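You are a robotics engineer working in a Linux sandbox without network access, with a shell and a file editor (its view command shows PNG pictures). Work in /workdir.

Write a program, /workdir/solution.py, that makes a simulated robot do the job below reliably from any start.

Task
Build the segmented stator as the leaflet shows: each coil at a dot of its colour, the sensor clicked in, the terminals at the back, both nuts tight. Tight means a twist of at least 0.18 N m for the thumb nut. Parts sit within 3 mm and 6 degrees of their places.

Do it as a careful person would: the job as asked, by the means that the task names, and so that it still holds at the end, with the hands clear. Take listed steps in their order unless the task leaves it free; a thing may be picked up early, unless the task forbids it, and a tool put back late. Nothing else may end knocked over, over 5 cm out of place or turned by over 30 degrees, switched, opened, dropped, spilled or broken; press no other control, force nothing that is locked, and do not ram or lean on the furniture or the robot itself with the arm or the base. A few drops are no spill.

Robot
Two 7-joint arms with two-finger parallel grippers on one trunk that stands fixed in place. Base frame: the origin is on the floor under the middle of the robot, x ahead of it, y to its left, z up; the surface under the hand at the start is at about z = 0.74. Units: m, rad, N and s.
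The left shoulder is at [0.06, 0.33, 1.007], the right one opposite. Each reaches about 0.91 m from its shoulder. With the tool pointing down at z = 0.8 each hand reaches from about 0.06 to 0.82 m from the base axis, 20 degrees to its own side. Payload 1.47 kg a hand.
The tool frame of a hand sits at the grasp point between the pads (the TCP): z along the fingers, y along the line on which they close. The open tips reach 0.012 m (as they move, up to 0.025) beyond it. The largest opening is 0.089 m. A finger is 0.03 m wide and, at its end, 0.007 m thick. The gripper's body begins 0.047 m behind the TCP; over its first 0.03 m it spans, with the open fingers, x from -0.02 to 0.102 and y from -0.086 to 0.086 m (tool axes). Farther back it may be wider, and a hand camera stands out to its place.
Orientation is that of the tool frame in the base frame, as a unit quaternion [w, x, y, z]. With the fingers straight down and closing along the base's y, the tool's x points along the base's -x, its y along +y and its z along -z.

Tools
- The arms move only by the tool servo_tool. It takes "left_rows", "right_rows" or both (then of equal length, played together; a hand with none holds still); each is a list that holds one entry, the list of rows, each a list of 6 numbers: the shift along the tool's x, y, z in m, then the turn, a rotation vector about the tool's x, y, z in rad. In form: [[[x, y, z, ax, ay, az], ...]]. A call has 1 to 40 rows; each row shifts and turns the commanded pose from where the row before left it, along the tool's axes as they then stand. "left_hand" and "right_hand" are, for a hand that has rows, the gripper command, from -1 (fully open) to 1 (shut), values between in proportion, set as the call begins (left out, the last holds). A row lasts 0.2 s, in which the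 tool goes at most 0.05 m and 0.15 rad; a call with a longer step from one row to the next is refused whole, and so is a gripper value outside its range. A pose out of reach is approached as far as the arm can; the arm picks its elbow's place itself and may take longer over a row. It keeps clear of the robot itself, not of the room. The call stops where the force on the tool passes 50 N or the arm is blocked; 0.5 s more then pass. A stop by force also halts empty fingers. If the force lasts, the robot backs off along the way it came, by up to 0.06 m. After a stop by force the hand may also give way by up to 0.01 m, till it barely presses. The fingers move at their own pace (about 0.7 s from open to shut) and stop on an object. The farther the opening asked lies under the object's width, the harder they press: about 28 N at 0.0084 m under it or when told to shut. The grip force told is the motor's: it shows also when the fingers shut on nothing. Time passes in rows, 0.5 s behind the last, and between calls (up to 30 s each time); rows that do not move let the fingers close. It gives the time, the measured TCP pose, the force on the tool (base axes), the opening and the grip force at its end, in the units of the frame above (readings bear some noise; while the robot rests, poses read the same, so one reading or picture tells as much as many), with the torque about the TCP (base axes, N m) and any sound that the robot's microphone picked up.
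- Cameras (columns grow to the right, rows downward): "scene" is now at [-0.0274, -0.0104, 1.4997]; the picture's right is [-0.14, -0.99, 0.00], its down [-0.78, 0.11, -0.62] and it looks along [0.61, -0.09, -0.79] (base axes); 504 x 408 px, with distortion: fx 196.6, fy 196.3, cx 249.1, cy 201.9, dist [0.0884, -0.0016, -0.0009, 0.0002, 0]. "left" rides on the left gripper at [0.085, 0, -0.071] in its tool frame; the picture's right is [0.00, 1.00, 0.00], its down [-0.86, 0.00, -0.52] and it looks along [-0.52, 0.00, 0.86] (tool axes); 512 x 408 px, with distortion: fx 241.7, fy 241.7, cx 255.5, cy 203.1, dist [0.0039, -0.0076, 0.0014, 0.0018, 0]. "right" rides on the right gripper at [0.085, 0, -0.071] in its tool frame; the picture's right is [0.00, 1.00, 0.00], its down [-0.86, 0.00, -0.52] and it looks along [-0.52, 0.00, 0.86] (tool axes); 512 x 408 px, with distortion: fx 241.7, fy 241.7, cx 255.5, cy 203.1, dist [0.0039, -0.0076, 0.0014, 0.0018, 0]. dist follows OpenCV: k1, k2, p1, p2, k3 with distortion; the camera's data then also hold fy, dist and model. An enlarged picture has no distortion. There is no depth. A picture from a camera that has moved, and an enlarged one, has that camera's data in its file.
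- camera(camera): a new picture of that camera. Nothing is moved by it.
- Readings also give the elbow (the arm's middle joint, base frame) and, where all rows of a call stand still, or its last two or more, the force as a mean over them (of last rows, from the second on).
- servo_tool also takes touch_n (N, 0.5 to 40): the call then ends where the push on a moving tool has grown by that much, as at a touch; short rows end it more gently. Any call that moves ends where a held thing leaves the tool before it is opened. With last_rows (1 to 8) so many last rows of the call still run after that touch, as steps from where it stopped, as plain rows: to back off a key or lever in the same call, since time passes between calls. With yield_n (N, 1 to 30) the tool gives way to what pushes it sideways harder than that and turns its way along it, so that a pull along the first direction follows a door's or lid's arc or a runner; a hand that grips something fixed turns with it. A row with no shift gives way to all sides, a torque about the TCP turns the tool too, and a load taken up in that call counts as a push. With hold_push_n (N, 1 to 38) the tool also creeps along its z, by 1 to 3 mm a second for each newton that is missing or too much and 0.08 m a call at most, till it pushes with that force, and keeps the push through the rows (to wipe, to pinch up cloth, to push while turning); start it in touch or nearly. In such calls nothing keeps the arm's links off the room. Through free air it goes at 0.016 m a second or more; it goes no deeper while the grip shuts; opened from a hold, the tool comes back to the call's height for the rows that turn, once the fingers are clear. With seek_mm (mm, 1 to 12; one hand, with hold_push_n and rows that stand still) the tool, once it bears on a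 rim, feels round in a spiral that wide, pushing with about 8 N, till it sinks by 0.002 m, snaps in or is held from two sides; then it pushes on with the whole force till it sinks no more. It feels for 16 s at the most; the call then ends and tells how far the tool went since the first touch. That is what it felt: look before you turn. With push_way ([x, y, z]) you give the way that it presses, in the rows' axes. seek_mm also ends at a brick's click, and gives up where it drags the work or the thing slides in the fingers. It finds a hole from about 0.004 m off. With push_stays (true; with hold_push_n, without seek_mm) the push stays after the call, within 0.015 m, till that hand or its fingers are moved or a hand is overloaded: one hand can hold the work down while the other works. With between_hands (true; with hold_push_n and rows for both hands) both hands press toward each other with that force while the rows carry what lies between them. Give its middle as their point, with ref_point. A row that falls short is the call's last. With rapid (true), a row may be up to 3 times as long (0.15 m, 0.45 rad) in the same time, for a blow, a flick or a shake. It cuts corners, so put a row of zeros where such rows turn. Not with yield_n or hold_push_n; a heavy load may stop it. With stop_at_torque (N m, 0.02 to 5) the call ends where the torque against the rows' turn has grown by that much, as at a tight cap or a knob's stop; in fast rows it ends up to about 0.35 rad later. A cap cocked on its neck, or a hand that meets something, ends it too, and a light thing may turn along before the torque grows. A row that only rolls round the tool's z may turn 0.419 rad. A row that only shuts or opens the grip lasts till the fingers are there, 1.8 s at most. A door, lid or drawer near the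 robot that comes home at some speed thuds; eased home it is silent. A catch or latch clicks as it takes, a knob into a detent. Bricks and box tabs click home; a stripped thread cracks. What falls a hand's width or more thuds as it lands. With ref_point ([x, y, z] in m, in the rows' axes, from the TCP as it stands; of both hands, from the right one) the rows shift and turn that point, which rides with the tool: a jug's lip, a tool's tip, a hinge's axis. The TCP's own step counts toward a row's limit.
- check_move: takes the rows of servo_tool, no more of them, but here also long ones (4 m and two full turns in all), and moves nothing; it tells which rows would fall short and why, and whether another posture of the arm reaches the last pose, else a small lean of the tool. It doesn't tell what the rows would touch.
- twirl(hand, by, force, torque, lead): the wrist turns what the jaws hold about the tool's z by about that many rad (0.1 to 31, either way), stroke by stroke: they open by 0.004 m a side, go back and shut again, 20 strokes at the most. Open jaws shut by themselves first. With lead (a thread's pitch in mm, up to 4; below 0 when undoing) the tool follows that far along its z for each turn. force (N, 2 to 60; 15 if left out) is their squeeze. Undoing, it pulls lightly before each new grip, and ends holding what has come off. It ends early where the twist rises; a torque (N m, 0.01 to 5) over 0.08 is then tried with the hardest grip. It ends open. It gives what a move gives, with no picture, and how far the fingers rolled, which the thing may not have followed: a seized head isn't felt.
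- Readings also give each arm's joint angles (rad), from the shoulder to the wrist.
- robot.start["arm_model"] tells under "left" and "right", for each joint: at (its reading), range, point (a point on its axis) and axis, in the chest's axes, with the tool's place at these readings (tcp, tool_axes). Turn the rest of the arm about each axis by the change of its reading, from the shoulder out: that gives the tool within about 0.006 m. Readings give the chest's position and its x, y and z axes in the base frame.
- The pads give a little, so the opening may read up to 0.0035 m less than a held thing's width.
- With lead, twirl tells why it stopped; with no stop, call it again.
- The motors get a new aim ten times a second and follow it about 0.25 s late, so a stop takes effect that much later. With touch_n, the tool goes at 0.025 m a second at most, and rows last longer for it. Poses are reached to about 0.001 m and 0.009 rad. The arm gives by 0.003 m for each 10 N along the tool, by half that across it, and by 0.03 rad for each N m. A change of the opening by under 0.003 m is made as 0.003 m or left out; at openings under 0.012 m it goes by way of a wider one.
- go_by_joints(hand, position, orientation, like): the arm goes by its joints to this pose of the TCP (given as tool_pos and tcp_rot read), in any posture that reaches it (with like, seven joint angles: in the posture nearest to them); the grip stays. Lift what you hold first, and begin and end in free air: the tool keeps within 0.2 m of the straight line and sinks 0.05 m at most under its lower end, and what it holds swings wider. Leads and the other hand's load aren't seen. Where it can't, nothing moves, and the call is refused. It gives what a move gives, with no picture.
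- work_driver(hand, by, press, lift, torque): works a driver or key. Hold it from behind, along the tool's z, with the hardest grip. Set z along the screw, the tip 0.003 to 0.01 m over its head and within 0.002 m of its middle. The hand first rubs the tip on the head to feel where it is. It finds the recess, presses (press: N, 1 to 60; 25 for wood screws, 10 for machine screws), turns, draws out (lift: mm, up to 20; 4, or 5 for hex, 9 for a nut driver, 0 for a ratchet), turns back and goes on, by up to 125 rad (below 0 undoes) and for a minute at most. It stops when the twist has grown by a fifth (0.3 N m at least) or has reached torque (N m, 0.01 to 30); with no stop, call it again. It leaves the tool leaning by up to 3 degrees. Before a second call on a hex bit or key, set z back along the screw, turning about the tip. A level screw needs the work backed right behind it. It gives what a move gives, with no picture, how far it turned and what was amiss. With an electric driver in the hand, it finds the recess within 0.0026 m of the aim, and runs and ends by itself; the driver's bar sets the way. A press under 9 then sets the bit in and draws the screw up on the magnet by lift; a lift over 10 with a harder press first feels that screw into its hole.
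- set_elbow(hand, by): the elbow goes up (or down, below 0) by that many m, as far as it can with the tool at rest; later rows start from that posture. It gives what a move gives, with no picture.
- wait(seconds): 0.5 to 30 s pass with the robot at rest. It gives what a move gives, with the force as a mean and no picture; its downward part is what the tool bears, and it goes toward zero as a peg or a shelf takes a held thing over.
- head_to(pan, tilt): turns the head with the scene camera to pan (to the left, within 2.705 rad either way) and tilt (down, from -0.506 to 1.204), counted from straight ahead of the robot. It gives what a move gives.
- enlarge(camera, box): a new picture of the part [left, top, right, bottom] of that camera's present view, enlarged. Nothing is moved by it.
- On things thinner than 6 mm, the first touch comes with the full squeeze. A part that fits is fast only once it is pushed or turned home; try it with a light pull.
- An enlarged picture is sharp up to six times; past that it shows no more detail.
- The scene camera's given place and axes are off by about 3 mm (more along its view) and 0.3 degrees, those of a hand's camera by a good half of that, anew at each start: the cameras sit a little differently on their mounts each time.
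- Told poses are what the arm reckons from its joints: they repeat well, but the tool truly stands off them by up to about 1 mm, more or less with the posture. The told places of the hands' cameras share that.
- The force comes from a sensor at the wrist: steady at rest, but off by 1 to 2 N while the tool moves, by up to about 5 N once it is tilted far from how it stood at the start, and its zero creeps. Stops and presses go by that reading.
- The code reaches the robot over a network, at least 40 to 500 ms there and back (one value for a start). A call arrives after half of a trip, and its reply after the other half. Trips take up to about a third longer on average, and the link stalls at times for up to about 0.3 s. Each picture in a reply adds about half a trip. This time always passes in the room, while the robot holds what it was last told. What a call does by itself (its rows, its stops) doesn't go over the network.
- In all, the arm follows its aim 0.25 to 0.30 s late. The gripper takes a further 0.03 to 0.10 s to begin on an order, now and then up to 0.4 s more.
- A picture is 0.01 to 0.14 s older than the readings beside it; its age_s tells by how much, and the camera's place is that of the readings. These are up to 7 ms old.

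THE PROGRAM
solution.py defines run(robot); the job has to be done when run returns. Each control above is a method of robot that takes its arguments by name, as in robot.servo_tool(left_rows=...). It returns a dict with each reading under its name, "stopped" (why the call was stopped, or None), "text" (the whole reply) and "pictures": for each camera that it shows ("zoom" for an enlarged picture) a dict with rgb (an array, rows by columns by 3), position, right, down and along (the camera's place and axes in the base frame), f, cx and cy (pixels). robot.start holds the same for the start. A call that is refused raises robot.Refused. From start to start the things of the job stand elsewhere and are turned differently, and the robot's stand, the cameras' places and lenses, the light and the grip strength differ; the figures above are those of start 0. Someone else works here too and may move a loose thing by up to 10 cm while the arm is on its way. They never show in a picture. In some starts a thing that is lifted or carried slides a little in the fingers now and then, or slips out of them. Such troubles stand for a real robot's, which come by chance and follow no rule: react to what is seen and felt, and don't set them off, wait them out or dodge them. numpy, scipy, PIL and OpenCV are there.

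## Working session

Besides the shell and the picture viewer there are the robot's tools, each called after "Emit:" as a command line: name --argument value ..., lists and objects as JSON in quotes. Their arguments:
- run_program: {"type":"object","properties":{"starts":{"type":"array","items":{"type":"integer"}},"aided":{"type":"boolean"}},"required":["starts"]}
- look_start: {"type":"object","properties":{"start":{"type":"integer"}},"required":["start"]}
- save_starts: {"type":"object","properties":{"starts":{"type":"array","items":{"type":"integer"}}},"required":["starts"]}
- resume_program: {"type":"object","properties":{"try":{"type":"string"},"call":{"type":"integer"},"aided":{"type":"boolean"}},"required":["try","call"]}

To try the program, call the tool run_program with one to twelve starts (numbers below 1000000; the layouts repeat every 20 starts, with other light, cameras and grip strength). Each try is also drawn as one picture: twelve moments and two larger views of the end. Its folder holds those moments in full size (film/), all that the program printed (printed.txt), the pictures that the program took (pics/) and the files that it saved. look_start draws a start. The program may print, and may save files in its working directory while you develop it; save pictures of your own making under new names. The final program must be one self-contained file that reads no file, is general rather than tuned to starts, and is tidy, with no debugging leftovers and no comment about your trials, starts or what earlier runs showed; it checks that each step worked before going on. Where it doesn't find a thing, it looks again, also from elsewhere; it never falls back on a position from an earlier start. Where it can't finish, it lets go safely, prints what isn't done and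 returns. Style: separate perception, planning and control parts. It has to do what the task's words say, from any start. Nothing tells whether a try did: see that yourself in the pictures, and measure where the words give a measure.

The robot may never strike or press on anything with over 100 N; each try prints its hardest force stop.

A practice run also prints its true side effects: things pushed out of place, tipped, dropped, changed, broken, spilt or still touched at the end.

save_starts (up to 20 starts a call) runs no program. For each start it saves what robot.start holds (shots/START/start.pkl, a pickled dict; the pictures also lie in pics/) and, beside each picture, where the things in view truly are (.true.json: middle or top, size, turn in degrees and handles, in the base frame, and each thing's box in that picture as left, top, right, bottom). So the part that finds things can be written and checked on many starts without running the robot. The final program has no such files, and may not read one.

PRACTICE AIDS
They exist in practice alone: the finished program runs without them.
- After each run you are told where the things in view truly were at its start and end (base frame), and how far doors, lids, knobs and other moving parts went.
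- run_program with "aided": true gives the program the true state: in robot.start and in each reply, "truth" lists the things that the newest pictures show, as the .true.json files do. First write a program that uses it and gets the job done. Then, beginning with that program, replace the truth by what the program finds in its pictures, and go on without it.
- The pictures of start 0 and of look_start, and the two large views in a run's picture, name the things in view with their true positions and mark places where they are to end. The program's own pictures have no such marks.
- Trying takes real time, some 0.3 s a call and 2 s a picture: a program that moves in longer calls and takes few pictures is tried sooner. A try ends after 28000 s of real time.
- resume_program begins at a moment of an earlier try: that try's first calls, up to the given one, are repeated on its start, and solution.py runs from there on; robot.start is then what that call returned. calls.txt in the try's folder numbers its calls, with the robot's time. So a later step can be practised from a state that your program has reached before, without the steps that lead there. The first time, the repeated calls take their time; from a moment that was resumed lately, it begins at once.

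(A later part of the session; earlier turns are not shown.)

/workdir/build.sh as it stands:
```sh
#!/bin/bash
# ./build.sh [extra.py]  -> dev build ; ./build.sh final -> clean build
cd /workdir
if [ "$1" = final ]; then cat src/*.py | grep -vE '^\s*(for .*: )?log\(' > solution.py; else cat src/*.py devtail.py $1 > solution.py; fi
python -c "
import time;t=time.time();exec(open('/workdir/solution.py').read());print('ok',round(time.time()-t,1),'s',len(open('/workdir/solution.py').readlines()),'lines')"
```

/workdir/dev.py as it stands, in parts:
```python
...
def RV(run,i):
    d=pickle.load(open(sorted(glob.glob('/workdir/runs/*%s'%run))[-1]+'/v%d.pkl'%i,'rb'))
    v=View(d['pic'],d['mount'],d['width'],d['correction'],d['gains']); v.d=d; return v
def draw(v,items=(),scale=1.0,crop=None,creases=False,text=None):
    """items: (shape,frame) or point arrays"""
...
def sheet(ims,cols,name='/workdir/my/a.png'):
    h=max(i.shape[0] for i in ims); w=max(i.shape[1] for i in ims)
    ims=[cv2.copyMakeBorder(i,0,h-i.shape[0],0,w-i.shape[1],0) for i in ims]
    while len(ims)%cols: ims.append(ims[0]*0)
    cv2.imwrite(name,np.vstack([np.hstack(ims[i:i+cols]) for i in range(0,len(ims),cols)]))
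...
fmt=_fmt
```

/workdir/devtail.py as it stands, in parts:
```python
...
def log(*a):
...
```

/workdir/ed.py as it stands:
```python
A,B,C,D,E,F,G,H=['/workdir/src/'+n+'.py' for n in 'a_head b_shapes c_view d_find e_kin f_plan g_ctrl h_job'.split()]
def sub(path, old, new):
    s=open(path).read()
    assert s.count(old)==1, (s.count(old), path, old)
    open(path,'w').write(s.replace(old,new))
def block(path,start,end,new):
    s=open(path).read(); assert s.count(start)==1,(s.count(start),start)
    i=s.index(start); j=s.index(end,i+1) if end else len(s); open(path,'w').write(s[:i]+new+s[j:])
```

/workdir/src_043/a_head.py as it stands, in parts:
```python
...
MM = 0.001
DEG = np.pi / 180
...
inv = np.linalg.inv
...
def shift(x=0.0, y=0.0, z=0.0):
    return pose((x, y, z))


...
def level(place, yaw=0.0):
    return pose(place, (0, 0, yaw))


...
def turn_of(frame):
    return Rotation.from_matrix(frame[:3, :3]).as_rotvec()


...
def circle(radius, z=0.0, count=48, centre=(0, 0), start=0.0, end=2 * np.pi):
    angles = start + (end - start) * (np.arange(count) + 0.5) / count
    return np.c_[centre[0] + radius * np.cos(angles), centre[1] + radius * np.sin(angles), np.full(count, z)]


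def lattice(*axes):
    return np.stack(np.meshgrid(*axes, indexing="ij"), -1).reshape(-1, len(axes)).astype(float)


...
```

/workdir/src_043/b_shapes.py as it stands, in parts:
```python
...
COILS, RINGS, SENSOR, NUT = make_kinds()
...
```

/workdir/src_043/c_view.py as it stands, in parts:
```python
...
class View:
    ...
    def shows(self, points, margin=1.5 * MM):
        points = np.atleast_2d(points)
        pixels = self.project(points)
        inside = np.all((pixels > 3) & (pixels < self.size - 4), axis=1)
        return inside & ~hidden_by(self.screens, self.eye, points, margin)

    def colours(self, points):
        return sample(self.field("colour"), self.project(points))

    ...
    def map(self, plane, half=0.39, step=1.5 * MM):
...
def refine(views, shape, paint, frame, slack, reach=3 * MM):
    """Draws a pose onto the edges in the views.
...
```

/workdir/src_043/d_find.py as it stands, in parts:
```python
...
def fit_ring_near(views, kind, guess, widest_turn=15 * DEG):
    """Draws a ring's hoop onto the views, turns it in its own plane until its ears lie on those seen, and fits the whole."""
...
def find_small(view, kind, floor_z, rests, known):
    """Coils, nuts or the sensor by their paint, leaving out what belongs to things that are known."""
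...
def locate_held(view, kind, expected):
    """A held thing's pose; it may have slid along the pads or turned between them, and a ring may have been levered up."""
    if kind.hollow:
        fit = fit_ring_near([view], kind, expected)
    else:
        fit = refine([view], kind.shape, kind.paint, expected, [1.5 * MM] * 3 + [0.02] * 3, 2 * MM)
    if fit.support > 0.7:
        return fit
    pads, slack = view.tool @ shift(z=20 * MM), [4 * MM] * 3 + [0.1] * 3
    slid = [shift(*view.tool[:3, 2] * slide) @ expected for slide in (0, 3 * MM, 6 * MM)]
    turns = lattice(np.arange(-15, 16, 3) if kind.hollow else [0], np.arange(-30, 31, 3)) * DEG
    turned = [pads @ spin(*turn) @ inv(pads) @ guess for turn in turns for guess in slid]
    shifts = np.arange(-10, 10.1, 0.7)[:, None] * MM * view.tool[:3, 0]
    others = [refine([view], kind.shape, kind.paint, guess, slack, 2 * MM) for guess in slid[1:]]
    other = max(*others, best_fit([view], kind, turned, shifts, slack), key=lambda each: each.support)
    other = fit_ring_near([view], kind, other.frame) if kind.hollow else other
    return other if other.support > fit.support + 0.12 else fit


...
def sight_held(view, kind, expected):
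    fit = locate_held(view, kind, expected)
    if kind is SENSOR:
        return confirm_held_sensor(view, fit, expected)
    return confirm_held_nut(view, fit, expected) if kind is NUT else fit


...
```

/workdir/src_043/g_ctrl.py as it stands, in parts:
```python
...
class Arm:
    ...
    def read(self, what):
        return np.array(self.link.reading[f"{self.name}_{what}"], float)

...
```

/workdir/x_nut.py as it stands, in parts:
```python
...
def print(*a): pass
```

View /workdir/my/a.png

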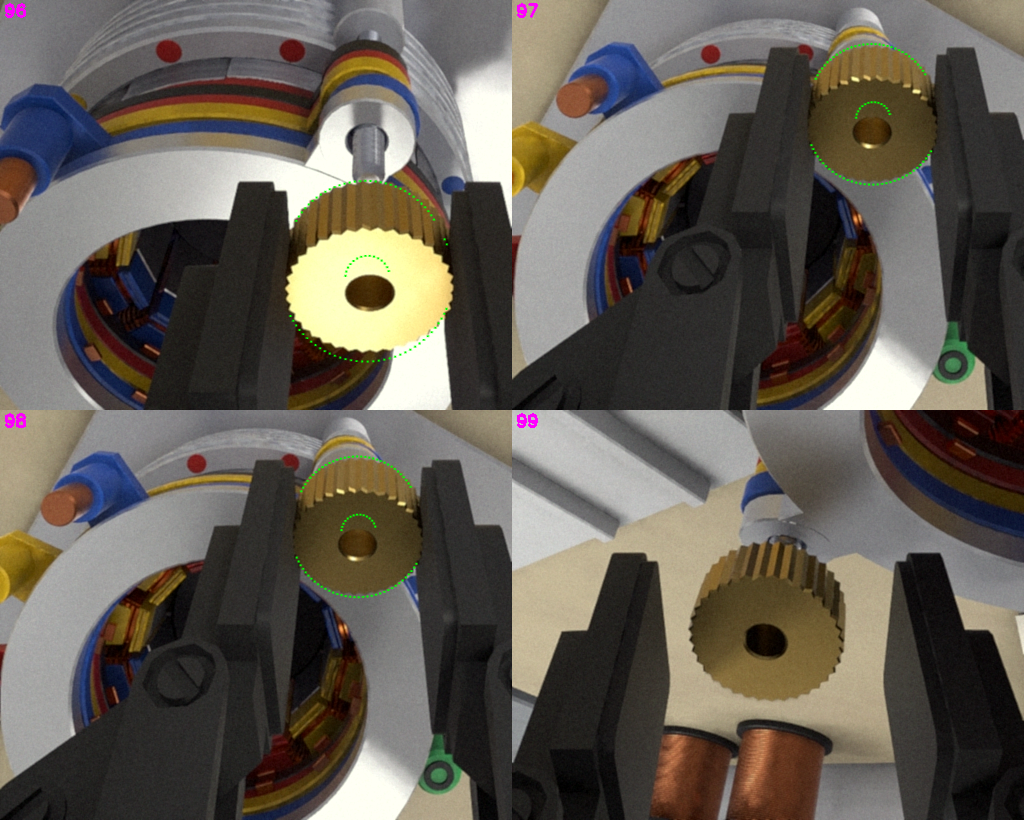

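```bash
cd /workdir; cat > t41.py <<'E'
from dev import *
import re
rows=[]
for d in sorted(glob.glob('/workdir/runs/0[234][0-9]_start*')):
    if int(d.split('/')[-1][:3])<26: continue
    try: L=open(d+'/log.txt').read().splitlines()
    except: continue
    for l in L:
        m=re.match(r'\[\d+ c\d+ v(\d+)\] held (.*)',l)
        if not m: continue
        i=int(m.group(1))
        try: dd=pickle.load(open(d+'/v%d.pkl'%i,'rb'))
        except: continue
        if not dd['held'] or dd['held'][0]!='thumb nut': continue
        n=[float(x) for x in re.findall(r'-?\d+\.?\d*',m.group(2))]
        rows.append((d.split('/')[-1],i,n[:8]))
print(len(rows))
pickle.dump(rows,open('my/nutheld.pkl','wb'))
for r in rows:
    n=r[2]
    if n[0]<0.75 or max(map(abs,n[4:7]))>2 or max(map(abs,n[1:4]))>1.5: print(r)
E
python t41.py; sed -n 95,234p src/c_view.py
```

```text
294
('026_start300', 98, [0.8261, -1.86, -0.44, -0.87, 0.64, -0.79, 0.0, 26.1])
('026_start312', 94, [0.93, -1.59, 1.22, 0.23, 0.41, -0.28, 0.0, 26.1])
('026_start314', 113, [0.8611, -2.32, 0.89, 0.25, 0.93, 0.42, 0.01, 25.9])
('027_start111', 62, [0.93, -0.91, -0.63, 1.72, -0.0, -0.14, -0.2, 25.6])
('028_start102', 54, [0.99, -1.02, 0.66, 3.58, 0.18, 1.28, 0.17, 25.1])
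('028_start102', 67, [0.8947, 4.54, -0.19, -5.02, 0.27, -0.15, -0.27, 25.1])
('028_start102', 93, [0.7976, 0.67, -0.25, -0.77, 0.45, -27.8, 0.11, 25.1])
('028_start102', 145, [0.8624, 0.32, -0.1, 1.9, 0.05, 0.76, 0.1, 25.1])
('028_start109', 35, [0.93, -0.29, 0.17, -1.72, -0.1, -2.26, 0.01, 14.1])
('028_start109', 38, [0.8073, -0.67, 0.15, 1.62, 0.16, 0.34, 0.33, 25.1])
('028_start109', 118, [0.8276, 4.89, 0.09, -5.19, 0.22, -1.5, -0.23, 25.8])
('028_start109', 131, [1.0, -1.51, 0.06, 0.72, -0.13, -0.78, -0.08, 25.1])
('028_start109', 168, [0.61, 0.96, 0.87, -0.86, 0.47, -0.94, -0.17, 25.1])
('028_start109', 181, [0.7727, 0.56, 0.85, 1.56, 0.06, -0.34, 0.18, 25.1])
('028_start109', 584, [0.8723, -1.46, 0.74, 1.6, 0.15, 0.33, -0.0, 25.1])
('029_start115', 35, [0.844, 0.93, 0.05, 2.52, -0.13, -0.41, 0.05, 25.3])
('029_start115', 80, [1.0, -0.62, 0.14, 3.5, -0.01, 1.21, -0.01, 26.0])
('029_start115', 112, [0.92, -1.17, -0.05, 2.39, 0.15, 2.05, 0.25, 25.3])
('029_start115', 116, [1.0, -0.57, 0.03, 3.79, -0.03, 0.31, -0.03, 25.3])
('029_start115', 127, [0.7838, -0.51, -0.02, 2.96, 0.01, -1.48, -0.04, 25.3])
('029_start115', 172, [0.7586, 5.6, 0.1, -4.94, 0.37, -1.3, -0.37, 25.5])
('029_start115', 216, [0.99, -0.02, 0.12, 1.57, -0.0, 0.09, 0.05, 25.5])
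('029_start118', 35, [1.0, -1.89, -0.58, 2.89, 0.02, 0.32, 0.02, 25.2])
('029_start118', 58, [0.8364, -0.06, -0.5, 2.18, -0.0, 1.07, -0.01, 25.2])
('029_start118', 71, [0.8837, -2.1, -0.31, 0.44, 0.12, -0.08, 0.0, 25.2])
('029_start118', 106, [0.8739, -0.98, -0.51, 1.46, -0.05, 2.82, -0.15, 25.2])
('029_start118', 130, [0.8837, -3.22, -0.28, -0.42, -0.11, -4.72, -0.01, 25.2])
('030_start415', 90, [0.7791, -0.3, 0.5, -1.68, -0.01, -1.11, 0.0, 25.2])
('030_start418', 103, [1.0, -3.01, -0.82, 0.13, 0.24, -0.33, 0.0, 25.3])
('036_start500', 98, [0.814, -2.23, -0.32, -1.7, -0.6, -0.9, -0.0, 25.2])
('036_start500', 110, [0.64, -0.46, -0.36, 0.27, -0.58, 0.22, -0.0, 25.9])
('036_start508', 147, [0.95, -0.45, -0.41, 1.67, -0.17, -0.03, -0.3, 25.9])
('036_start545', 104, [0.95, -1.51, 0.59, 0.24, 0.14, -0.16, -0.0, 26.0])
('036_start545', 110, [0.8391, -1.54, 0.54, 0.26, -0.06, 0.2, 0.0, 25.2])
('036_start563', 87, [0.75, -1.91, 0.51, 0.06, 0.18, 0.52, -0.0, 25.6])
('036_start563', 88, [0.809, 1.13, 0.22, -1.82, -0.2, -0.87, 0.0, 25.6])
('036_start563', 90, [1.0, -1.38, -0.1, 1.99, 0.2, -0.92, 0.01, 25.3])
('036_start566', 102, [0.94, -1.71, -0.19, 0.35, -0.44, -1.36, -0.01, 25.5])
('036_start566', 109, [0.92, 0.77, -0.17, 1.53, 0.04, 1.05, 0.06, 25.2])
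('037_start417', 25, [1.0, -0.24, -0.05, 0.03, -0.12, -2.51, 0.0, 25.1])
('037_start417', 26, [1.0, -0.65, -0.06, 2.05, 0.09, -1.13, 0.0, 25.1])
('037_start417', 29, [1.0, -1.08, -0.06, 1.61, -0.26, -0.65, 0.0, 25.1])
('037_start417', 30, [1.0, -1.05, -0.06, 2.03, 0.13, -1.15, 0.0, 25.1])
('037_start417', 31, [1.0, -1.22, -0.08, 2.17, 0.31, -1.1, 0.0, 25.1])
('037_start417', 40, [0.99, -1.64, -0.02, 1.15, 0.39, -1.18, 0.0, 25.1])
('037_start417', 44, [0.8791, -0.56, -0.17, 2.12, -0.14, 0.12, 0.0, 25.8])
('037_start417', 45, [0.8889, -0.65, -0.12, 2.13, -0.04, 0.23, 0.0, 25.5])
('037_start417', 46, [0.92, -0.62, -0.25, 1.98, -0.16, 0.11, 0.0, 25.5])
('037_start500', 28, [1.0, 0.08, -0.1, 2.14, -0.4, -0.47, -0.0, 25.2])
('037_start500', 31, [1.0, -0.6, -0.12, 0.09, -0.34, 2.83, -0.0, 25.2])
('037_start500', 37, [0.8621, 0.23, -0.06, 2.55, -0.04, 0.24, 0.0, 25.2])
('037_start500', 38, [0.8736, -0.01, -0.08, 2.39, 0.06, 0.36, 0.0, 25.2])
('037_start500', 39, [0.8506, -0.03, -0.08, 2.15, 0.12, 0.29, 0.0, 25.2])
('037_start500', 40, [0.8391, -0.05, -0.08, 2.08, 0.18, 0.4, 0.0, 25.2])
('037_start500', 41, [0.8488, 0.23, -0.06, 1.78, 0.06, 0.02, 0.0, 25.2])
('037_start500', 42, [0.8837, 0.45, -0.02, 1.6, -0.06, -0.59, -0.0, 25.2])
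('037_start500', 46, [0.8953, -0.27, -0.06, 1.84, -0.09, 0.28, -0.0, 25.2])
('037_start500', 47, [0.8837, -0.2, -0.06, 1.59, -0.14, 0.04, 0.0, 25.2])
('037_start500', 48, [0.8837, -0.41, -0.08, 1.6, 0.22, 0.07, -0.0, 25.2])
('037_start500', 49, [0.8721, -0.12, -0.07, 1.64, 0.02, 0.06, -0.0, 25.2])
('037_start545', 25, [1.0, -1.54, 0.18, 0.92, 0.52, -0.73, -0.0, 25.6])
('037_start545', 26, [1.0, -1.29, 0.16, 2.46, 0.01, -0.13, -0.0, 25.2])
('037_start545', 27, [1.0, -1.08, 0.2, 1.84, 0.37, -0.53, -0.0, 25.2])
('037_start545', 28, [1.0, -1.18, 0.17, 1.78, 0.08, -0.53, -0.0, 25.2])
('037_start545', 29, [1.0, -1.3, 0.19, 2.15, 0.43, -0.42, -0.0, 25.2])
('037_start545', 30, [1.0, -1.12, 0.21, 1.93, 0.21, -0.55, -0.0, 25.2])
('037_start545', 31, [0.93, -1.09, 0.26, 1.89, 0.27, -0.67, -0.0, 25.2])
('037_start545', 35, [0.7931, -1.12, 0.05, 1.71, 0.21, 0.41, -0.0, 25.2])
('037_start545', 36, [0.7816, -1.27, 0.09, 1.87, 0.2, 0.44, -0.0, 25.2])
('037_start545', 37, [0.8276, -1.39, 0.04, 1.78, 0.18, 0.49, -0.0, 25.2])
('037_start545', 38, [0.8736, -1.39, 0.1, 1.79, 0.2, 0.55, -0.0, 25.2])
('037_start545', 40, [1.0, -1.87, 0.23, 2.12, 0.07, -1.13, 0.0, 25.2])
('037_start545', 44, [0.96, -0.62, 0.1, 2.24, 0.05, 0.36, -0.0, 26.0])
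('037_start545', 45, [0.9, -0.58, 0.09, 1.63, 0.02, 0.21, -0.0, 25.6])
('037_start545', 46, [0.92, -0.54, 0.06, 1.52, 0.07, 0.24, -0.0, 25.6])
('037_start545', 47, [0.8966, -1.79, 0.04, 1.07, 0.03, 0.27, -0.0, 25.2])
('037_start545', 48, [0.92, -1.71, 0.1, 0.88, 0.06, 0.22, -0.0, 25.2])
('037_start545', 49, [0.98, -1.85, 0.2, 1.11, 0.04, -0.78, 0.0, 25.2])
('037_start563', 38, [0.99, -2.07, 0.57, -0.08, -0.11, -0.16, -0.0, 25.6])
('038_start604', 90, [0.32, 8.69, -0.08, 5.55, 1.19, 14.26, -0.16, 17.3])
('038_start607', 117, [0.93, 0.0, 0.0, -3.7, 0.0, -0.0, 0.0, 25.3])
('038_start607', 125, [0.94, 0.0, 0.0, -2.1, 0.0, 0.0, 0.0, 26.0])
('039_start611', 84, [0.7, -0.26, 0.21, -0.23, 0.2, -0.2, -0.0, 25.3])
('039_start614', 103, [0.42, -0.02, 0.33, -0.01, 0.42, -0.35, -0.0, 25.2])
('044_start624', 96, [0.64, 0.23, -0.39, 0.22, 2.42, -27.06, 0.65, 25.6])
        local = (points - camera[:3, 3]) @ camera[:3, :3]
        return self.middle + self.focal * local[..., :2] / np.maximum(local[..., 2:], 0.005)

    def on_level(self, pixels, z):
        """Where the rays of pixels meet a height."""
        pixels = np.asarray(pixels, float)
        rays = np.concatenate([(pixels - self.middle) / self.focal, np.ones_like(pixels[..., :1])], -1) @ self.camera[:3, :3].T
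        return self.eye + rays * (z - self.eye[2]) / np.minimum(rays[..., 2:], -1e-3)

    def pixel_size(self, point):
        return (point - self.eye) @ self.camera[:3, 2] / self.focal

    def shows(self, points, margin=1.5 * MM):
        points = np.atleast_2d(points)
        pixels = self.project(points)
        inside = np.all((pixels > 3) & (pixels < self.size - 4), axis=1)
        return inside & ~hidden_by(self.screens, self.eye, points, margin)

    def colours(self, points):
        return sample(self.field("colour"), self.project(points))

    def field(self, paint):
        """The picture as the strength of a paint, or in colour for a thing without one."""
        if paint not in self.fields:
            image = self.rgb @ np.float32(PAINTS[paint]) if paint in PAINTS else self.rgb
            self.fields[paint] = cv2.GaussianBlur(image, (0, 0), 0.8)
        return self.fields[paint]

    def mask(self, paint):
        """The picture as 1 where it shows a paint, and as a little under 0 elsewhere."""
        if ("mask", paint) not in self.fields:
            self.fields["mask", paint] = np.where(painted(self.field("colour"), paint), 1.0, -0.6).astype(np.float32)
        return self.fields["mask", paint]

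    def ahead(self, z):
        """The level pose at a height that the view is aimed at."""
        return level(self.on_level(self.middle, z))

    def map(self, plane, half=0.39, step=1.5 * MM):
        span = np.arange(-round(half / step), round(half / step) + 1) * step
        places = carry(plane, lattice(span, span, [0])).reshape(len(span), len(span), 3)
        coarse = places[::4, ::4]
        seen = self.shows(coarse.reshape(-1, 3), 3 * MM).reshape(coarse.shape[:2])
        seen = ndimage.binary_erosion(seen, border_value=1).repeat(4, 0).repeat(4, 1)[:len(span), :len(span)]
        return Map(self.colours(places), places, seen, step)


def camera_pose(picture):
    axes = np.array([picture["right"], picture["down"], picture["along"]], float).T
    return pose(picture["position"], Rotation.from_matrix(axes).as_matrix())


def outline(view, shape, frame, creases=False):
    """The edge points of a thing at a pose that a view shows.

    Gives their places in the thing's frame, their pixels and the picture's
    way out of the thing at each.
    """
    eye = carry(inv(frame), view.eye)
    edges = shape.edges
    facing = np.einsum("nij,nj->ni", edges[:, 6:].reshape(-1, 2, 3), eye - edges[:, :3]) > 0
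    keep = facing[:, 0] != facing[:, 1]
    if creases:
        keep |= facing[:, 0] & (np.sum(edges[:, 6:9] * edges[:, 9:], axis=1) < 0.5)
    edges = edges[keep & (norm(np.cross(edges[:, 3:6], unit(eye - edges[:, :3])), axis=1) > 0.3)]
    out = unit(edges[:, 6:9] + edges[:, 9:])
    places = carry(frame, edges[:, :3])
    seen = ~hidden_by(shape.solids, eye, edges[:, :3] + 0.3 * MM * out) & view.shows(places, 1.0 * MM)
    edges, out, places = edges[seen], out[seen], places[seen]
    pixels = view.project(places)
    ways = unit(view.project(carry(frame, edges[:, :3] + 0.1 * MM * edges[:, 3:6])) - pixels)
    across = ways[:, ::-1] * (1, -1)
    outward = view.project(carry(frame, edges[:, :3] + 0.1 * MM * out)) - pixels
    across *= np.where(np.sum(across * outward, axis=1) < 0, -1, 1)[:, None]
    return edges[:, :3], pixels, across


def find_edges(view, paint, pixels, across, reach):
    """For each edge point, how far out the likeliest edge lies (pixels) and how sharp it is."""
    offsets = np.arange(-np.ceil(reach) - 2, np.ceil(reach) + 2.1, 0.5)
    along = across[:, ::-1] * (1, -1)
    lines = pixels[:, None] + across[:, None] * offsets[None, :, None]
    image = view.field(paint)
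    profile = sum(sample(image, lines + side * along[:, None]) for side in (-1.5, 0, 1.5)) / 3
    drop = profile[:, :-4] - profile[:, 4:]
    drop = drop if paint in PAINTS else norm(drop, axis=-1)
    offsets = offsets[2:-2]
    peak = (drop[:, 1:-1] >= drop[:, :-2]) & (drop[:, 1:-1] > drop[:, 2:])
    liking = np.sqrt(np.maximum(drop[:, 1:-1], 0)) * peak * np.exp(-0.5 * (offsets[1:-1] / (0.6 * reach)) ** 2)
    best, rows = liking.argmax(axis=1) + 1, np.arange(len(drop))
    before, at, after = drop[rows, best - 1], drop[rows, best], drop[rows, best + 1]
    between = np.clip(0.5 * (before - after) / np.minimum(before - 2 * at + after, -1e-6), -0.5, 0.5)
    return offsets[best] + 0.5 * between, np.where(liking.max(axis=1) > 0, at, 0)


@dataclass
class Fit:
    """A pose, and the share of the outline that the pictures bear out."""
    frame: np.ndarray
    support: float = 0.0


def refine(views, shape, paint, frame, slack, reach=3 * MM):
    """Draws a pose onto the edges in the views.

    `slack` is how far the pose may be off: along the base's three axes, then
    round them. All views but the last may slip a little, as the arm's reckoning does.
    """
    start, faint = frame, 5.0
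    slack = np.r_[slack, np.full(2 * len(views) - 2, 0.3 * MM), 1e-6, 1e-6]
    slips = np.zeros((len(views), 2))
    fit = Fit(frame)
    for narrowing in (1.0, 1.0, 0.7, 0.5, 0.35, 0.25, 0.15, 0.1, 0.1):
        jacobians, gaps, weights, agreeing = [], [], [], []
        for number, view in enumerate(views):
            places, pixels, across = outline(view, shape, frame, paint not in PAINTS)
            if len(places) < 8:
                continue
            size = view.pixel_size(frame[:3, 3])
            span = max(2.5, narrowing * reach / size, 2 * shape.roughness / size)
            gap, sharpness = find_edges(view, paint, pixels + slips[number] / size, across, span)
            arms = places @ frame[:3, :3].T
            jacobian = np.zeros((len(places), len(slack)))
            for column, move in enumerate([*np.eye(3), *(np.cross(axis, arms) for axis in np.eye(3))]):
                jacobian[:, column] = np.sum((view.project(arms + frame[:3, 3] + 1e-5 * move) - pixels) * across, axis=1) / 1e-5
            jacobian[:, 6 + 2 * number:8 + 2 * number] = across / size
            jacobians.append(jacobian)
            gaps.append(gap)
            weights.append(np.clip((sharpness - faint) / (3 * faint), 0, 1) / (1 + (gap / (0.35 * span)) ** 2) ** 2)
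            agreeing.append((sharpness > faint) & (np.abs(gap) < max(1.0, shape.roughness / size)))
        if not gaps:
            return Fit(frame)
        jacobian, gap, weight = np.vstack(jacobians), np.concatenate(gaps), 0.3 * np.concatenate(weights)
        drift = np.r_[frame[:3, 3] - start[:3, 3], turn_of(frame @ inv(start)), slips.ravel()]
        step = np.linalg.solve(jacobian.T * weight @ jacobian + np.diag(slack ** -2.0),
                               jacobian.T @ (weight * gap) - drift / slack ** 2)
        frame = pose(frame[:3, 3] + step[:3], spin(*step[3:6])[:3, :3] @ frame[:3, :3])
        slips += step[6:].reshape(-1, 2)
        fit = Fit(frame, min(np.concatenate(agreeing).mean(), agreeing[-1].mean() + 0.1))
    return fit
```

```bash
cd /workdir; python - <<'E'
from ed import *
sub(D,'''    turns = lattice(np.arange(-15, 16, 3) if kind.hollow else [0], np.arange(-30, 31, 3)) * DEG
''','''    turns = lattice(np.arange(-15, 16, 3) if kind.hollow else [0], [0] if kind is NUT else np.arange(-30, 31, 3)) * DEG
''')
sub(D,'''    """A held thing's pose; it may have slid along the pads or turned between them, and a ring may have been levered up."""
    if kind.hollow:
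        fit = fit_ring_near([view], kind, expected)''','''    """A held thing's pose; it may have slid along the pads or turned between them, and a ring may have been levered up.

    A nut hangs from its middle and stays level, while glare on its top can make it look turned.
    """
    if kind.hollow:
        fit = fit_ring_near([view], kind, expected)''')
E
cat > t42.py <<'E'
from dev import *
ims=[]
rows=pickle.load(open('my/nutheld.pkl','rb'))
for run,i,n in rows:
    if n[0]>0.72 and abs(n[5])<5: continue
    v=RV(run,i); h=v.d['held']; ex=v.tool@h[1]
    fit=sight_held(v,NUT,ex); print(run,i,round(fit.support,2),((inv(v.tool)@fit.frame)[:3,3]-h[1][:3,3])*1000,turn_of(inv(v.tool)@fit.frame@inv(h[1]))/DEG)
    ims.append(draw(v,[(NUT.shape,fit.frame)],1.0,crop=260,text='%s %.2f'%(run[-3:],fit.support)))
sheet(ims,4)
E
python t42.py; sed -n 1,60p src/c_view.py | grep -n "PAINTS" -A12 | head -50
```

```text
028_start102 93 0.8 [-0.4151 -0.3132 -0.3632] [-1.0724 -4.1292 -0.0083]
028_start109 168 0.61 [0.0226 0.8625 0.0343] [ 0.4656 -0.9447 -0.1736]
036_start500 110 0.64 [-0.1071 -0.3576 -0.1075] [-0.5832  0.2189 -0.0008]
038_start604 90 0.42 [6.3297 1.3695 6.8815] [ 2.2067 -2.1365 -0.0001]
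039_start611 84 0.7 [-0.2562  0.2067 -0.2323] [ 0.1979 -0.2035 -0.    ]
039_start614 103 0.42 [-0.0243  0.3334 -0.0134] [ 0.4176 -0.3488 -0.0004]
044_start624 96 0.7 [ 0.1032 -0.2575  0.0952] [ 6.7372 -5.6705  0.027 ]
8:PAINTS = {"red": (1.0, -1.8, 0.8), "yellow": (-0.2, 1.0, -1.0), "blue": (-1.0, 0.0, 1.0),
9-          "green": (-1.0, 1.1, -0.1), "brass": (1.3, 0.0, -1.7), "black": (-0.4, -0.4, -0.4)}
10-# Each paint's hue and how far that strays, in degrees, and its least saturation.
11-HUES = {"red": (357, 13, 0.4), "yellow": (48, 12, 0.5), "blue": (222, 25, 0.45), "green": (135, 30, 0.35),
12-        "brass": (38, 12, 0.42), "copper": (22, 12, 0.35)}
13-TABLE_COLOUR = np.array([168.0, 156.0, 130.0])
14-
15-
16-def painted(rgb, paint):
17-    """Which of some colours are a paint."""
18-    hue, saturation, value = np.moveaxis(cv2.cvtColor(np.atleast_3d(np.float32(rgb)), cv2.COLOR_RGB2HSV), -1, 0)
19-    if paint == "black":
20-        return (value < 95) & (saturation < 0.35)
```

View /workdir/my/a.png

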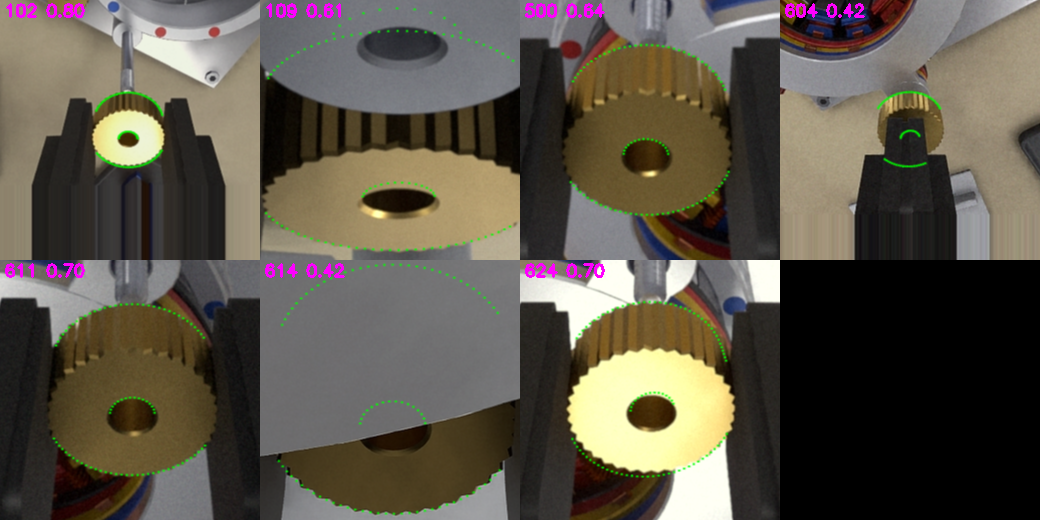

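```bash
cd /workdir; python - <<'E'
from ed import *
sub(D,'''    pads, slack = view.tool @ shift(z=20 * MM), [4 * MM] * 3 + [0.1] * 3
''','''    pads, slack = view.tool @ shift(z=20 * MM), [4 * MM] * 3 + [0.01 if kind is NUT else 0.1] * 3
''')
E
cat > t43.py <<'E'
from dev import *
rows=pickle.load(open('my/nutheld.pkl','rb')); out=[]
for run,i,n in rows:
    if int(run[:3])<36: continue
    v=RV(run,i); h=v.d['held']; ex=v.tool@h[1]
    fit=sight_held(v,NUT,ex); s=((inv(v.tool)@fit.frame)[:3,3]-h[1][:3,3])*1000; t=turn_of(inv(v.tool)@fit.frame@inv(h[1]))/DEG
    out.append([fit.support,*s,*t])
    if fit.support<0.7 or np.abs(t).max()>2 or fit.support<n[0]-0.03: print(run,i,round(fit.support,2),s.round(1),t.round(1),n[0])
print(len(out))
E
python t43.py
```

```text
036_start500 110 0.64 [-0.1 -0.4 -0.1] [-0.6  0.2 -0. ] 0.64
037_start417 25 1.0 [-0.1 -0.  -0.1] [-0.1 -2.5  0. ] 1.0
037_start500 31 1.0 [-0.3 -0.1 -0.3] [-0.3  2.8 -0. ] 1.0
038_start604 90 0.39 [6.4 1.2 6.9] [ 0. -0. -0.] 0.32
039_start611 84 0.7 [-0.3  0.2 -0.2] [ 0.2 -0.2 -0. ] 0.7
039_start614 103 0.42 [-0.   0.3 -0. ] [ 0.4 -0.3 -0. ] 0.42
044_start624 96 0.52 [0.2 0.  0.2] [ 0.4 -0.2  0. ] 0.64
197
```

```bash
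cd /workdir; grep -n "thumb nut" runs/044_start623/log.txt | cut -c1-170 | head -12; grep -n "post" runs/044_start623/log.txt | cut -c1-120; python - <<'E'
from dev import *
d=pickle.load(open('runs/044_start623/state_right_thumb_nut.pkl','rb'))
print([(n,fmt(f),s) for n,f,s in d['things']], fmt(d['post']) if d['post'] is not None else None, [fmt(m) for m in d['misses']], fmt(d['housing']))
E
```

```text
4:[164 c81 v22] thumb nut <[824.3, -197.7, 756.6] y-71.7 t89.5> 0.8816
11:[164 c81 v22] thumb nut <[304.3, -20.1, 753.3] y149.5 t0.8> 1.00
168:[955 c462 v83] seen thumb nut <[303.6, -21.1, 750.6] y148.6 t1.8> 1.00 [-0.65, -1.06, -2.79]
170:[967 c466 v83] grip thumb nut right 0.00 0.00 left 0.47 [0.0, 0.4, 0.2] [0.85, 0.15, 0.05, 2.5, -0.02, 0.52, 1.63]
179:[1107 c478 v86] TROUBLE no hand has room to take the thumb nut
180:[1254 c551 v110] found thumb nut <[328.1, -178.9, 752.0] y97.8 t0.6> 0.99 [0.329, -0.181, 0.7524]
181:[1270 c557 v112] seen thumb nut <[328.3, -178.9, 751.1] y87.0 t0.3> 1.00 [0.16, 0.04, -0.93]
183:[1280 c560 v112] grip thumb nut right 0.00 0.00 left -0.08 [0.1, 0.3, 0.5] [0.68, -0.09, -0.18, 2.83, -0.02, 0.4, -2.7]
121:[711 c341 v60] post None
169:[955 c462 v83] post <[305.1, -18.6, 764.4] y0.0 t0.0>
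182:[1270 c557 v112] post None
[('thumb nut', '<[824.3, -197.7, 756.6] y-71.7 t89.5>', np.float64(0.881578947368421))] None [] <[544.0, -59.7, 788.4] y-0.2 t0.0>
```

```bash
cd /workdir; sed -n 396,520p src/d_find.py
```

```text
CELL = 5 * MM


class Bench:
    """What is known of the bench: the housing, the parts in it, the loose things, free places and grasps that missed."""

    def __init__(self):
        self.housing = None
        self.dots = []
        self.seated = []
        self.things = []
        self.vacated = []
        self.misses = []
        self.post = None
        self.cells = lattice(0.1 + CELL * np.arange(170), -0.9 + CELL * np.arange(320), [0]).reshape(170, 320, 3)
        self.bare = np.zeros(self.cells.shape[:2], bool)

    @property
    def table_z(self):
        return ROUGH_TABLE_Z if self.housing is None else self.housing[2, 3] - RIM_HEIGHT

    def parts(self, without=None):
        """The kind and pose of each part, in the housing or loose."""
        seated = [(kind, self.housing @ frame) for kind, frame in self.seated]
        return seated + [(thing.kind, thing.frame) for thing in self.things if thing is not without]

    def obstacles(self, without=None):
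        shapes = [(HOUSING, self.housing)] + [(kind.shape, frame) for kind, frame in self.parts(without)]
        shapes += [] if self.post is None else [(POST, self.post)]
        return np.vstack([carry(frame, shape.points) for shape, frame in shapes])

    def cells_of(self, points):
        """The index of the cells under some points."""
        cells = np.round((points[:, :2] - self.cells[0, 0, :2]) / CELL).astype(int)
        return tuple(np.clip(cells, 0, np.array(self.bare.shape) - 1).T)

    def heights(self, without=None):
        """For each cell, the height of what is known to stand on it."""
        points, heights = self.obstacles(without), np.zeros(self.bare.shape)
        np.maximum.at(heights, self.cells_of(points), np.maximum(points[:, 2] - self.table_z, MM))
        return heights

    def screens(self, near, without=None):
        """The solids round a place that may hide a thing there."""
        solids = [(planes, self.housing) for planes in HOUSING.solids]
        solids += [(kind.shape.hull, frame) for kind, frame in self.parts(without) if not kind.hollow]
        return [planes @ inv(frame) for planes, frame in solids if norm(frame[:2, 3] - near[:2]) < 0.15]

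    def painted_points(self, paint):
        """The points of all that is known to have a paint, or one that may be taken for it."""
        alike = ("yellow", "brass") if paint in ("yellow", "brass") else (paint,)
        return np.vstack([dot_places(self.housing)] + [carry(frame, kind.shape.points) for kind, frame in self.parts() if kind.paint in alike])

    def loose(self, kind):
        return [thing for thing in self.things if thing.kind is kind]

    def missing(self, kind):
        return kind.count - sum(each is kind for each, _ in self.parts())

    def settled(self, kind, frame):
        """A pose as seen, but not sunk into the bench."""
        return raised(frame, max(0.0, self.table_z - kind.shape.lowest(frame)))

    def forget(self, thing):
        self.things = [each for each in self.things if each is not thing]

    def take(self, thing):
        """Notes that a thing has left its place, which is one to put things down at if it lay well there."""
        self.forget(thing)
        level_and_low = tilt_of(thing.frame) * thing.kind.size < 3 * MM and thing.points[:, 2].min() < self.table_z + 0.02
        if level_and_low and apart(thing.frame, self.housing) > 0.14:
            self.vacated.append(thing)

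    def add(self, thing, least=0.55):
        """Keeps a sighting if it is good, in place of a poorer one of the same thing or of one too many."""
        seated = [self.housing @ frame for kind, frame in self.seated if kind is thing.kind]
        if thing.support < least or any(norm((frame - thing.frame)[:3, 3]) < 0.012 for frame in seated):
            return
        rivals = [each for each in self.loose(thing.kind) if norm((each.frame - thing.frame)[:3, 3]) < 0.015]
        if not rivals and self.missing(thing.kind) <= 0:
            rivals = self.loose(thing.kind)
            if not rivals:
                return
        if rivals:
            weakest = min(rivals, key=lambda each: each.support)
            if weakest.support >= thing.support:
                return
            self.forget(weakest)
        self.things.append(replace(thing, frame=self.settled(thing.kind, thing.frame)))

    def search(self, view):
        """Adds the things that a view from above shows lying in a usual way."""
        for kind in RINGS.values():
            for thing in find_flat_rings(view, kind, self.table_z):
                if apart(thing.frame, self.housing) > 0.02:
                    self.add(thing)
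        for kind in (*COILS.values(), SENSOR, NUT):
            built = carry(self.housing, HOUSING.points[norm(HOUSING.points[:, :2], axis=1) < 0.062])
            known = [built] + [thing.points for thing in self.things if thing.kind is not kind]
            for thing in find_small(view, kind, self.table_z + 3 * MM, kind.rests if kind.round else kind.rests[:1], known):
                self.add(thing)

    def check(self, views, centre, half):
        """Forgets the things round a point that the views no longer show in their places, and gives their kinds."""
        gone = []
        for thing in [thing for thing in self.things if norm(thing.frame[:2, 3] - centre[:2]) < half]:
            fits = [refine([view], thing.kind.shape, thing.kind.paint, thing.frame, [MM] * 3 + [0.02] * 3, 2 * MM)
                    for view in views if view.shows(thing.points).mean() > 0.8]
            log("check", thing.kind.name, thing.frame, np.array([fit.support for fit in fits]))
            if len(fits) > 1 and max(fit.support for fit in fits) < 0.6:
                self.forget(thing)
                gone.append(thing.kind)
        return gone

    def note_bare(self, view):
        places = (self.cells + self.table_z * UP).reshape(-1, 3)
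        seen = view.shows(places, 4 * MM) & (norm(places[:, :2] - view.eye[:2], axis=1) < 0.35)
        shades = np.log((view.colours(places[seen]) + 5) / (TABLE_COLOUR + 5))
        self.bare.reshape(-1)[seen] = (np.ptp(shades, axis=1) < 0.12) & (np.abs(shades.mean(axis=1)) < 0.4)
```

```bash
cd /workdir; grep -n "def find_small" -B1 -A40 src/d_find.py; cat > t44.py <<'E'
from dev import *
d=pickle.load(open('runs/044_start623/state_right_thumb_nut.pkl','rb')); f=d['things'][0][1]; f2=level((0.3283,-0.1789,0.7511))
ims=[]
for i in range(0,23):
    v=RV('044_start623',i)
    for g in (f,f2):
        if v.shows(g[:3,3]).all():
            fit=refine([v],NUT.shape,NUT.paint,g,[3*MM]*3+[0.1]*3)
            ims.append(draw(v,[(NUT.shape,g)],4.0,crop=260,text='%d %.2f'%(i,fit.support)))
sheet(ims,6)
E
python t44.py
```

```text
252-
253:def find_small(view, kind, floor_z, rests, known):
254-    """Coils, nuts or the sensor by their paint, leaving out what belongs to things that are known."""
255-    plan = view.map(view.ahead(floor_z + carry(kind.resting(rests[0], (0, 0, 0), 0), kind.heart)[2]))
256-    density = cv2.GaussianBlur(np.float32(painted(plan.rgb, kind.paint) & plan.seen), (0, 0), 4.5 * MM / plan.step)
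257-    span = np.arange(-8, 8.1, 1.0) * MM
258-    taken = [view.project(points) for points in known]
259-    things = []
260-    for place, _ in plan.peaks(density, 0.25, 0.02)[:24]:
261-        pixel, size = view.project(place), view.pixel_size(place)
262-        if any(norm(pixels - pixel, axis=1).min() * size < 4 * MM for pixels in taken):
263-            continue
264-        guesses = []
265-        for rest in rests:
266-            endless = kind.round and abs(rest[2, 2]) > 0.99
267-            for yaw in [0.0] if endless else all_round(15 * DEG):
268-                frame = kind.resting(rest, (0, 0, floor_z), yaw)
269-                heart = carry(frame, kind.heart)
270-                guesses.append(shift(*(view.on_level(pixel, heart[2]) - heart)) @ frame)
271-        fit = best_fit([view], kind, guesses, lattice(span, span, [0]), [5 * MM, 5 * MM, 2 * MM, 0.04, 0.04, 0.2])
272-        things.append(sighted([view], kind, fit))
273-        if fit.support > 0.6:
274-            taken.append(view.project(things[-1].points))
275-    return things
276-
277-
278-def paint_spots(views, paint, centre, half, known):
279-    """Places over a point of the bench where the views agree on a paint that is not that of the known points; the densest first."""
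280-    step, layers, places = 2 * MM, [], []
281-    for z in np.arange(0, 0.11, step):
282-        plans = [view.map(level(centre + z * UP), half, step) for view in views]
283-        votes, voters = sum(painted(plan.rgb, paint) & plan.seen for plan in plans), sum(plan.seen for plan in plans)
284-        layers.append((votes > 1) * 0.3 ** (voters - votes))
285-        places.append(plans[0].places)
286-    agreed, places = np.array(layers), np.array(places)
287-    cells = places[agreed > 0]
288-    fresh = sum((KDTree(view.project(known)).query(view.project(cells))[0] * view.pixel_size(cells) > 4 * MM)
289-                & painted(view.colours(cells[:, None]), paint)[:, 0] for view in views) if len(cells) else 0
290-    agreed[agreed > 0] *= fresh > 1
291-    density = ndimage.gaussian_filter(agreed, 5 * MM / step, mode="constant")
292-    summits = (density > 0.05) & (density == ndimage.maximum_filter(density, 9))
293-    return places[summits][np.argsort(-density[summits])]
```

View /workdir/my/a.png

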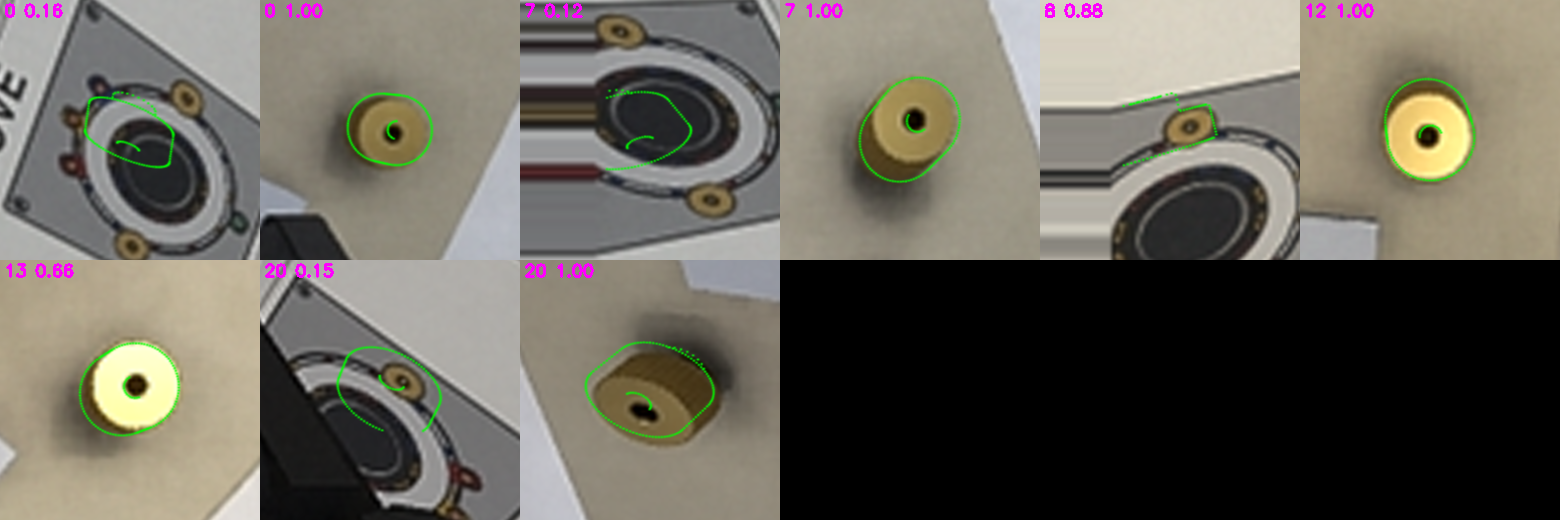

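```bash
cd /workdir; grep -n "^def sighted" -A22 src/d_find.py; sed -n 16,32p src/c_view.py; python - <<'E'
from dev import *
for i in (8,12,13):
    v=RV('044_start623',i)
    th=find_small(v,NUT,0.7434,NUT.rests,[np.zeros((1,3))])
    print(i,[(fmt(t.frame),round(t.support,2),round(v.shows(t.points).mean(),2)) for t in th if t.support>0.4])
v=RV('044_start623',12); p=np.array([0.3283,-0.1789,0.756]); c=v.colours(p+circle(0.008,0,6)); print(c.round(), cv2.cvtColor(np.float32(c)[None],cv2.COLOR_RGB2HSV).round(2))
v=RV('044_start623',13); c=v.colours(p+circle(0.008,0,6)); print(c.round(), cv2.cvtColor(np.float32(c)[None],cv2.COLOR_RGB2HSV).round(2))
E
```

```text
192:def sighted(views, kind, fit):
193-    """The thing that a fit shows. The sensor's pin, a nut's bore and a ring's terminal tell which way round they lie."""
194-    frame = fit.frame
195-    if kind is NUT and abs(frame[2, 2]) > 0.5:
196-        frame = max(frame, frame @ spin(x=np.pi), key=lambda each: bore_seen(views, each))
197-    if kind is SENSOR and abs(frame[2, 2]) < 0.7:
198-        frame = max(frame, frame @ spin(x=np.pi), key=lambda each: contrast(views, PIN, "colour", each)[0])
199-    if kind.paint in TERMINALS and kind.hollow:
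200-        ways = [frame @ face @ spin(z=yaw) for face in (np.eye(4), TURNED_OVER) for yaw in (0, np.pi)]
201-        frame = max(ways, key=lambda each: terminal_seen(views, kind, each))
202-    return Thing(kind, upright_first(kind, frame), fit.support)
203-
204-
205-def ring_guesses(view, paint, plane, half=0.39, step=1.5 * MM):
206-    """Where a ring may lie in a plane, by its two circles and the paint between them: scores and poses."""
207-    plan = view.map(plane, half, step)
208-    band = circle((RING_OUTER + RING_INNER) / 2)
209-    seen = np.maximum(plan.filtered(1.0, band), 0.7)
210-    filled = plan.filtered(painted(plan.rgb, paint), band) / seen
211-    if filled.max() < 0.5:
212-        return []
213-    along_x, along_y = cv2.Sobel(plan.rgb, -1, 0, 1) / 8, cv2.Sobel(plan.rgb, -1, 1, 0) / 8
214-    doubled = np.sum((along_x + 1j * along_y) ** 2, axis=2)
def painted(rgb, paint):
    """Which of some colours are a paint."""
    hue, saturation, value = np.moveaxis(cv2.cvtColor(np.atleast_3d(np.float32(rgb)), cv2.COLOR_RGB2HSV), -1, 0)
    if paint == "black":
        return (value < 95) & (saturation < 0.35)
    if paint == "grey":
        return (value >= 95) & (saturation < 0.16)
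    middle, spread, palest = HUES[paint]
    return (np.abs(wrap((hue - middle) * DEG)) < spread * DEG) & (saturation > palest) & (value > 40)


def hidden_by(solids, eye, points, margin=0.0):
    """Which points have a solid, grown by a margin, between them and the eye."""
    hidden = np.zeros(len(points), bool)
    rays = eye - points
    for planes in solids:
        heights = points @ planes[:, :3].T + planes[:, 3] - margin
8 [('<[563.8, -163.7, 756.1] y-87.7 t89.5>', np.float64(0.4), np.float64(1.0)), ('<[824.3, -197.7, 756.6] y-71.8 t89.5>', np.float64(0.88), np.float64(0.77))]
12 [('<[639.1, -214.0, 757.2] y140.1 t65.5>', np.float64(0.51), np.float64(1.0)), ('<[329.2, -179.2, 753.5] y88.1 t0.2>', np.float64(0.82), np.float64(1.0))]
13 [('<[562.5, -165.4, 757.1] y156.9 t64.8>', np.float64(0.46), np.float64(1.0)), ('<[621.3, -130.3, 756.5] y-108.3 t91.0>', np.float64(0.44), np.float64(1.0)), ('<[304.3, -20.1, 753.3] y149.7 t0.8>', np.float64(1.0), np.float64(1.0)), ('<[328.6, -175.2, 757.2] y107.8 t75.1>', np.float64(0.7), np.float64(1.0))]
[[241. 205. 117.]
 [262. 226. 131.]
 [275. 243. 146.]
 [271. 238. 140.]
 [253. 216. 123.]
 [239. 202. 114.]] [[[ 42.53   0.52 241.19]
  [ 43.31   0.5  262.27]
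  [ 45.36   0.47 274.77]
  [ 44.75   0.48 271.32]
  [ 42.68   0.51 253.31]
  [ 42.48   0.52 238.78]]]
[[279. 270. 187.]
 [280. 270. 175.]
 [280. 270. 174.]
 [280. 270. 184.]
 [280. 271. 201.]
 [280. 270. 204.]] [[[ 53.95   0.33 279.16]
  [ 54.51   0.38 279.98]
  [ 54.49   0.38 280.18]
  [ 53.96   0.34 279.76]
  [ 52.85   0.28 280.25]
  [ 52.64   0.27 279.77]]]
```

```bash
cd /workdir; cp -r src src_044; ./build.sh
```

```text
ok 0.8 s 2545 lines
```

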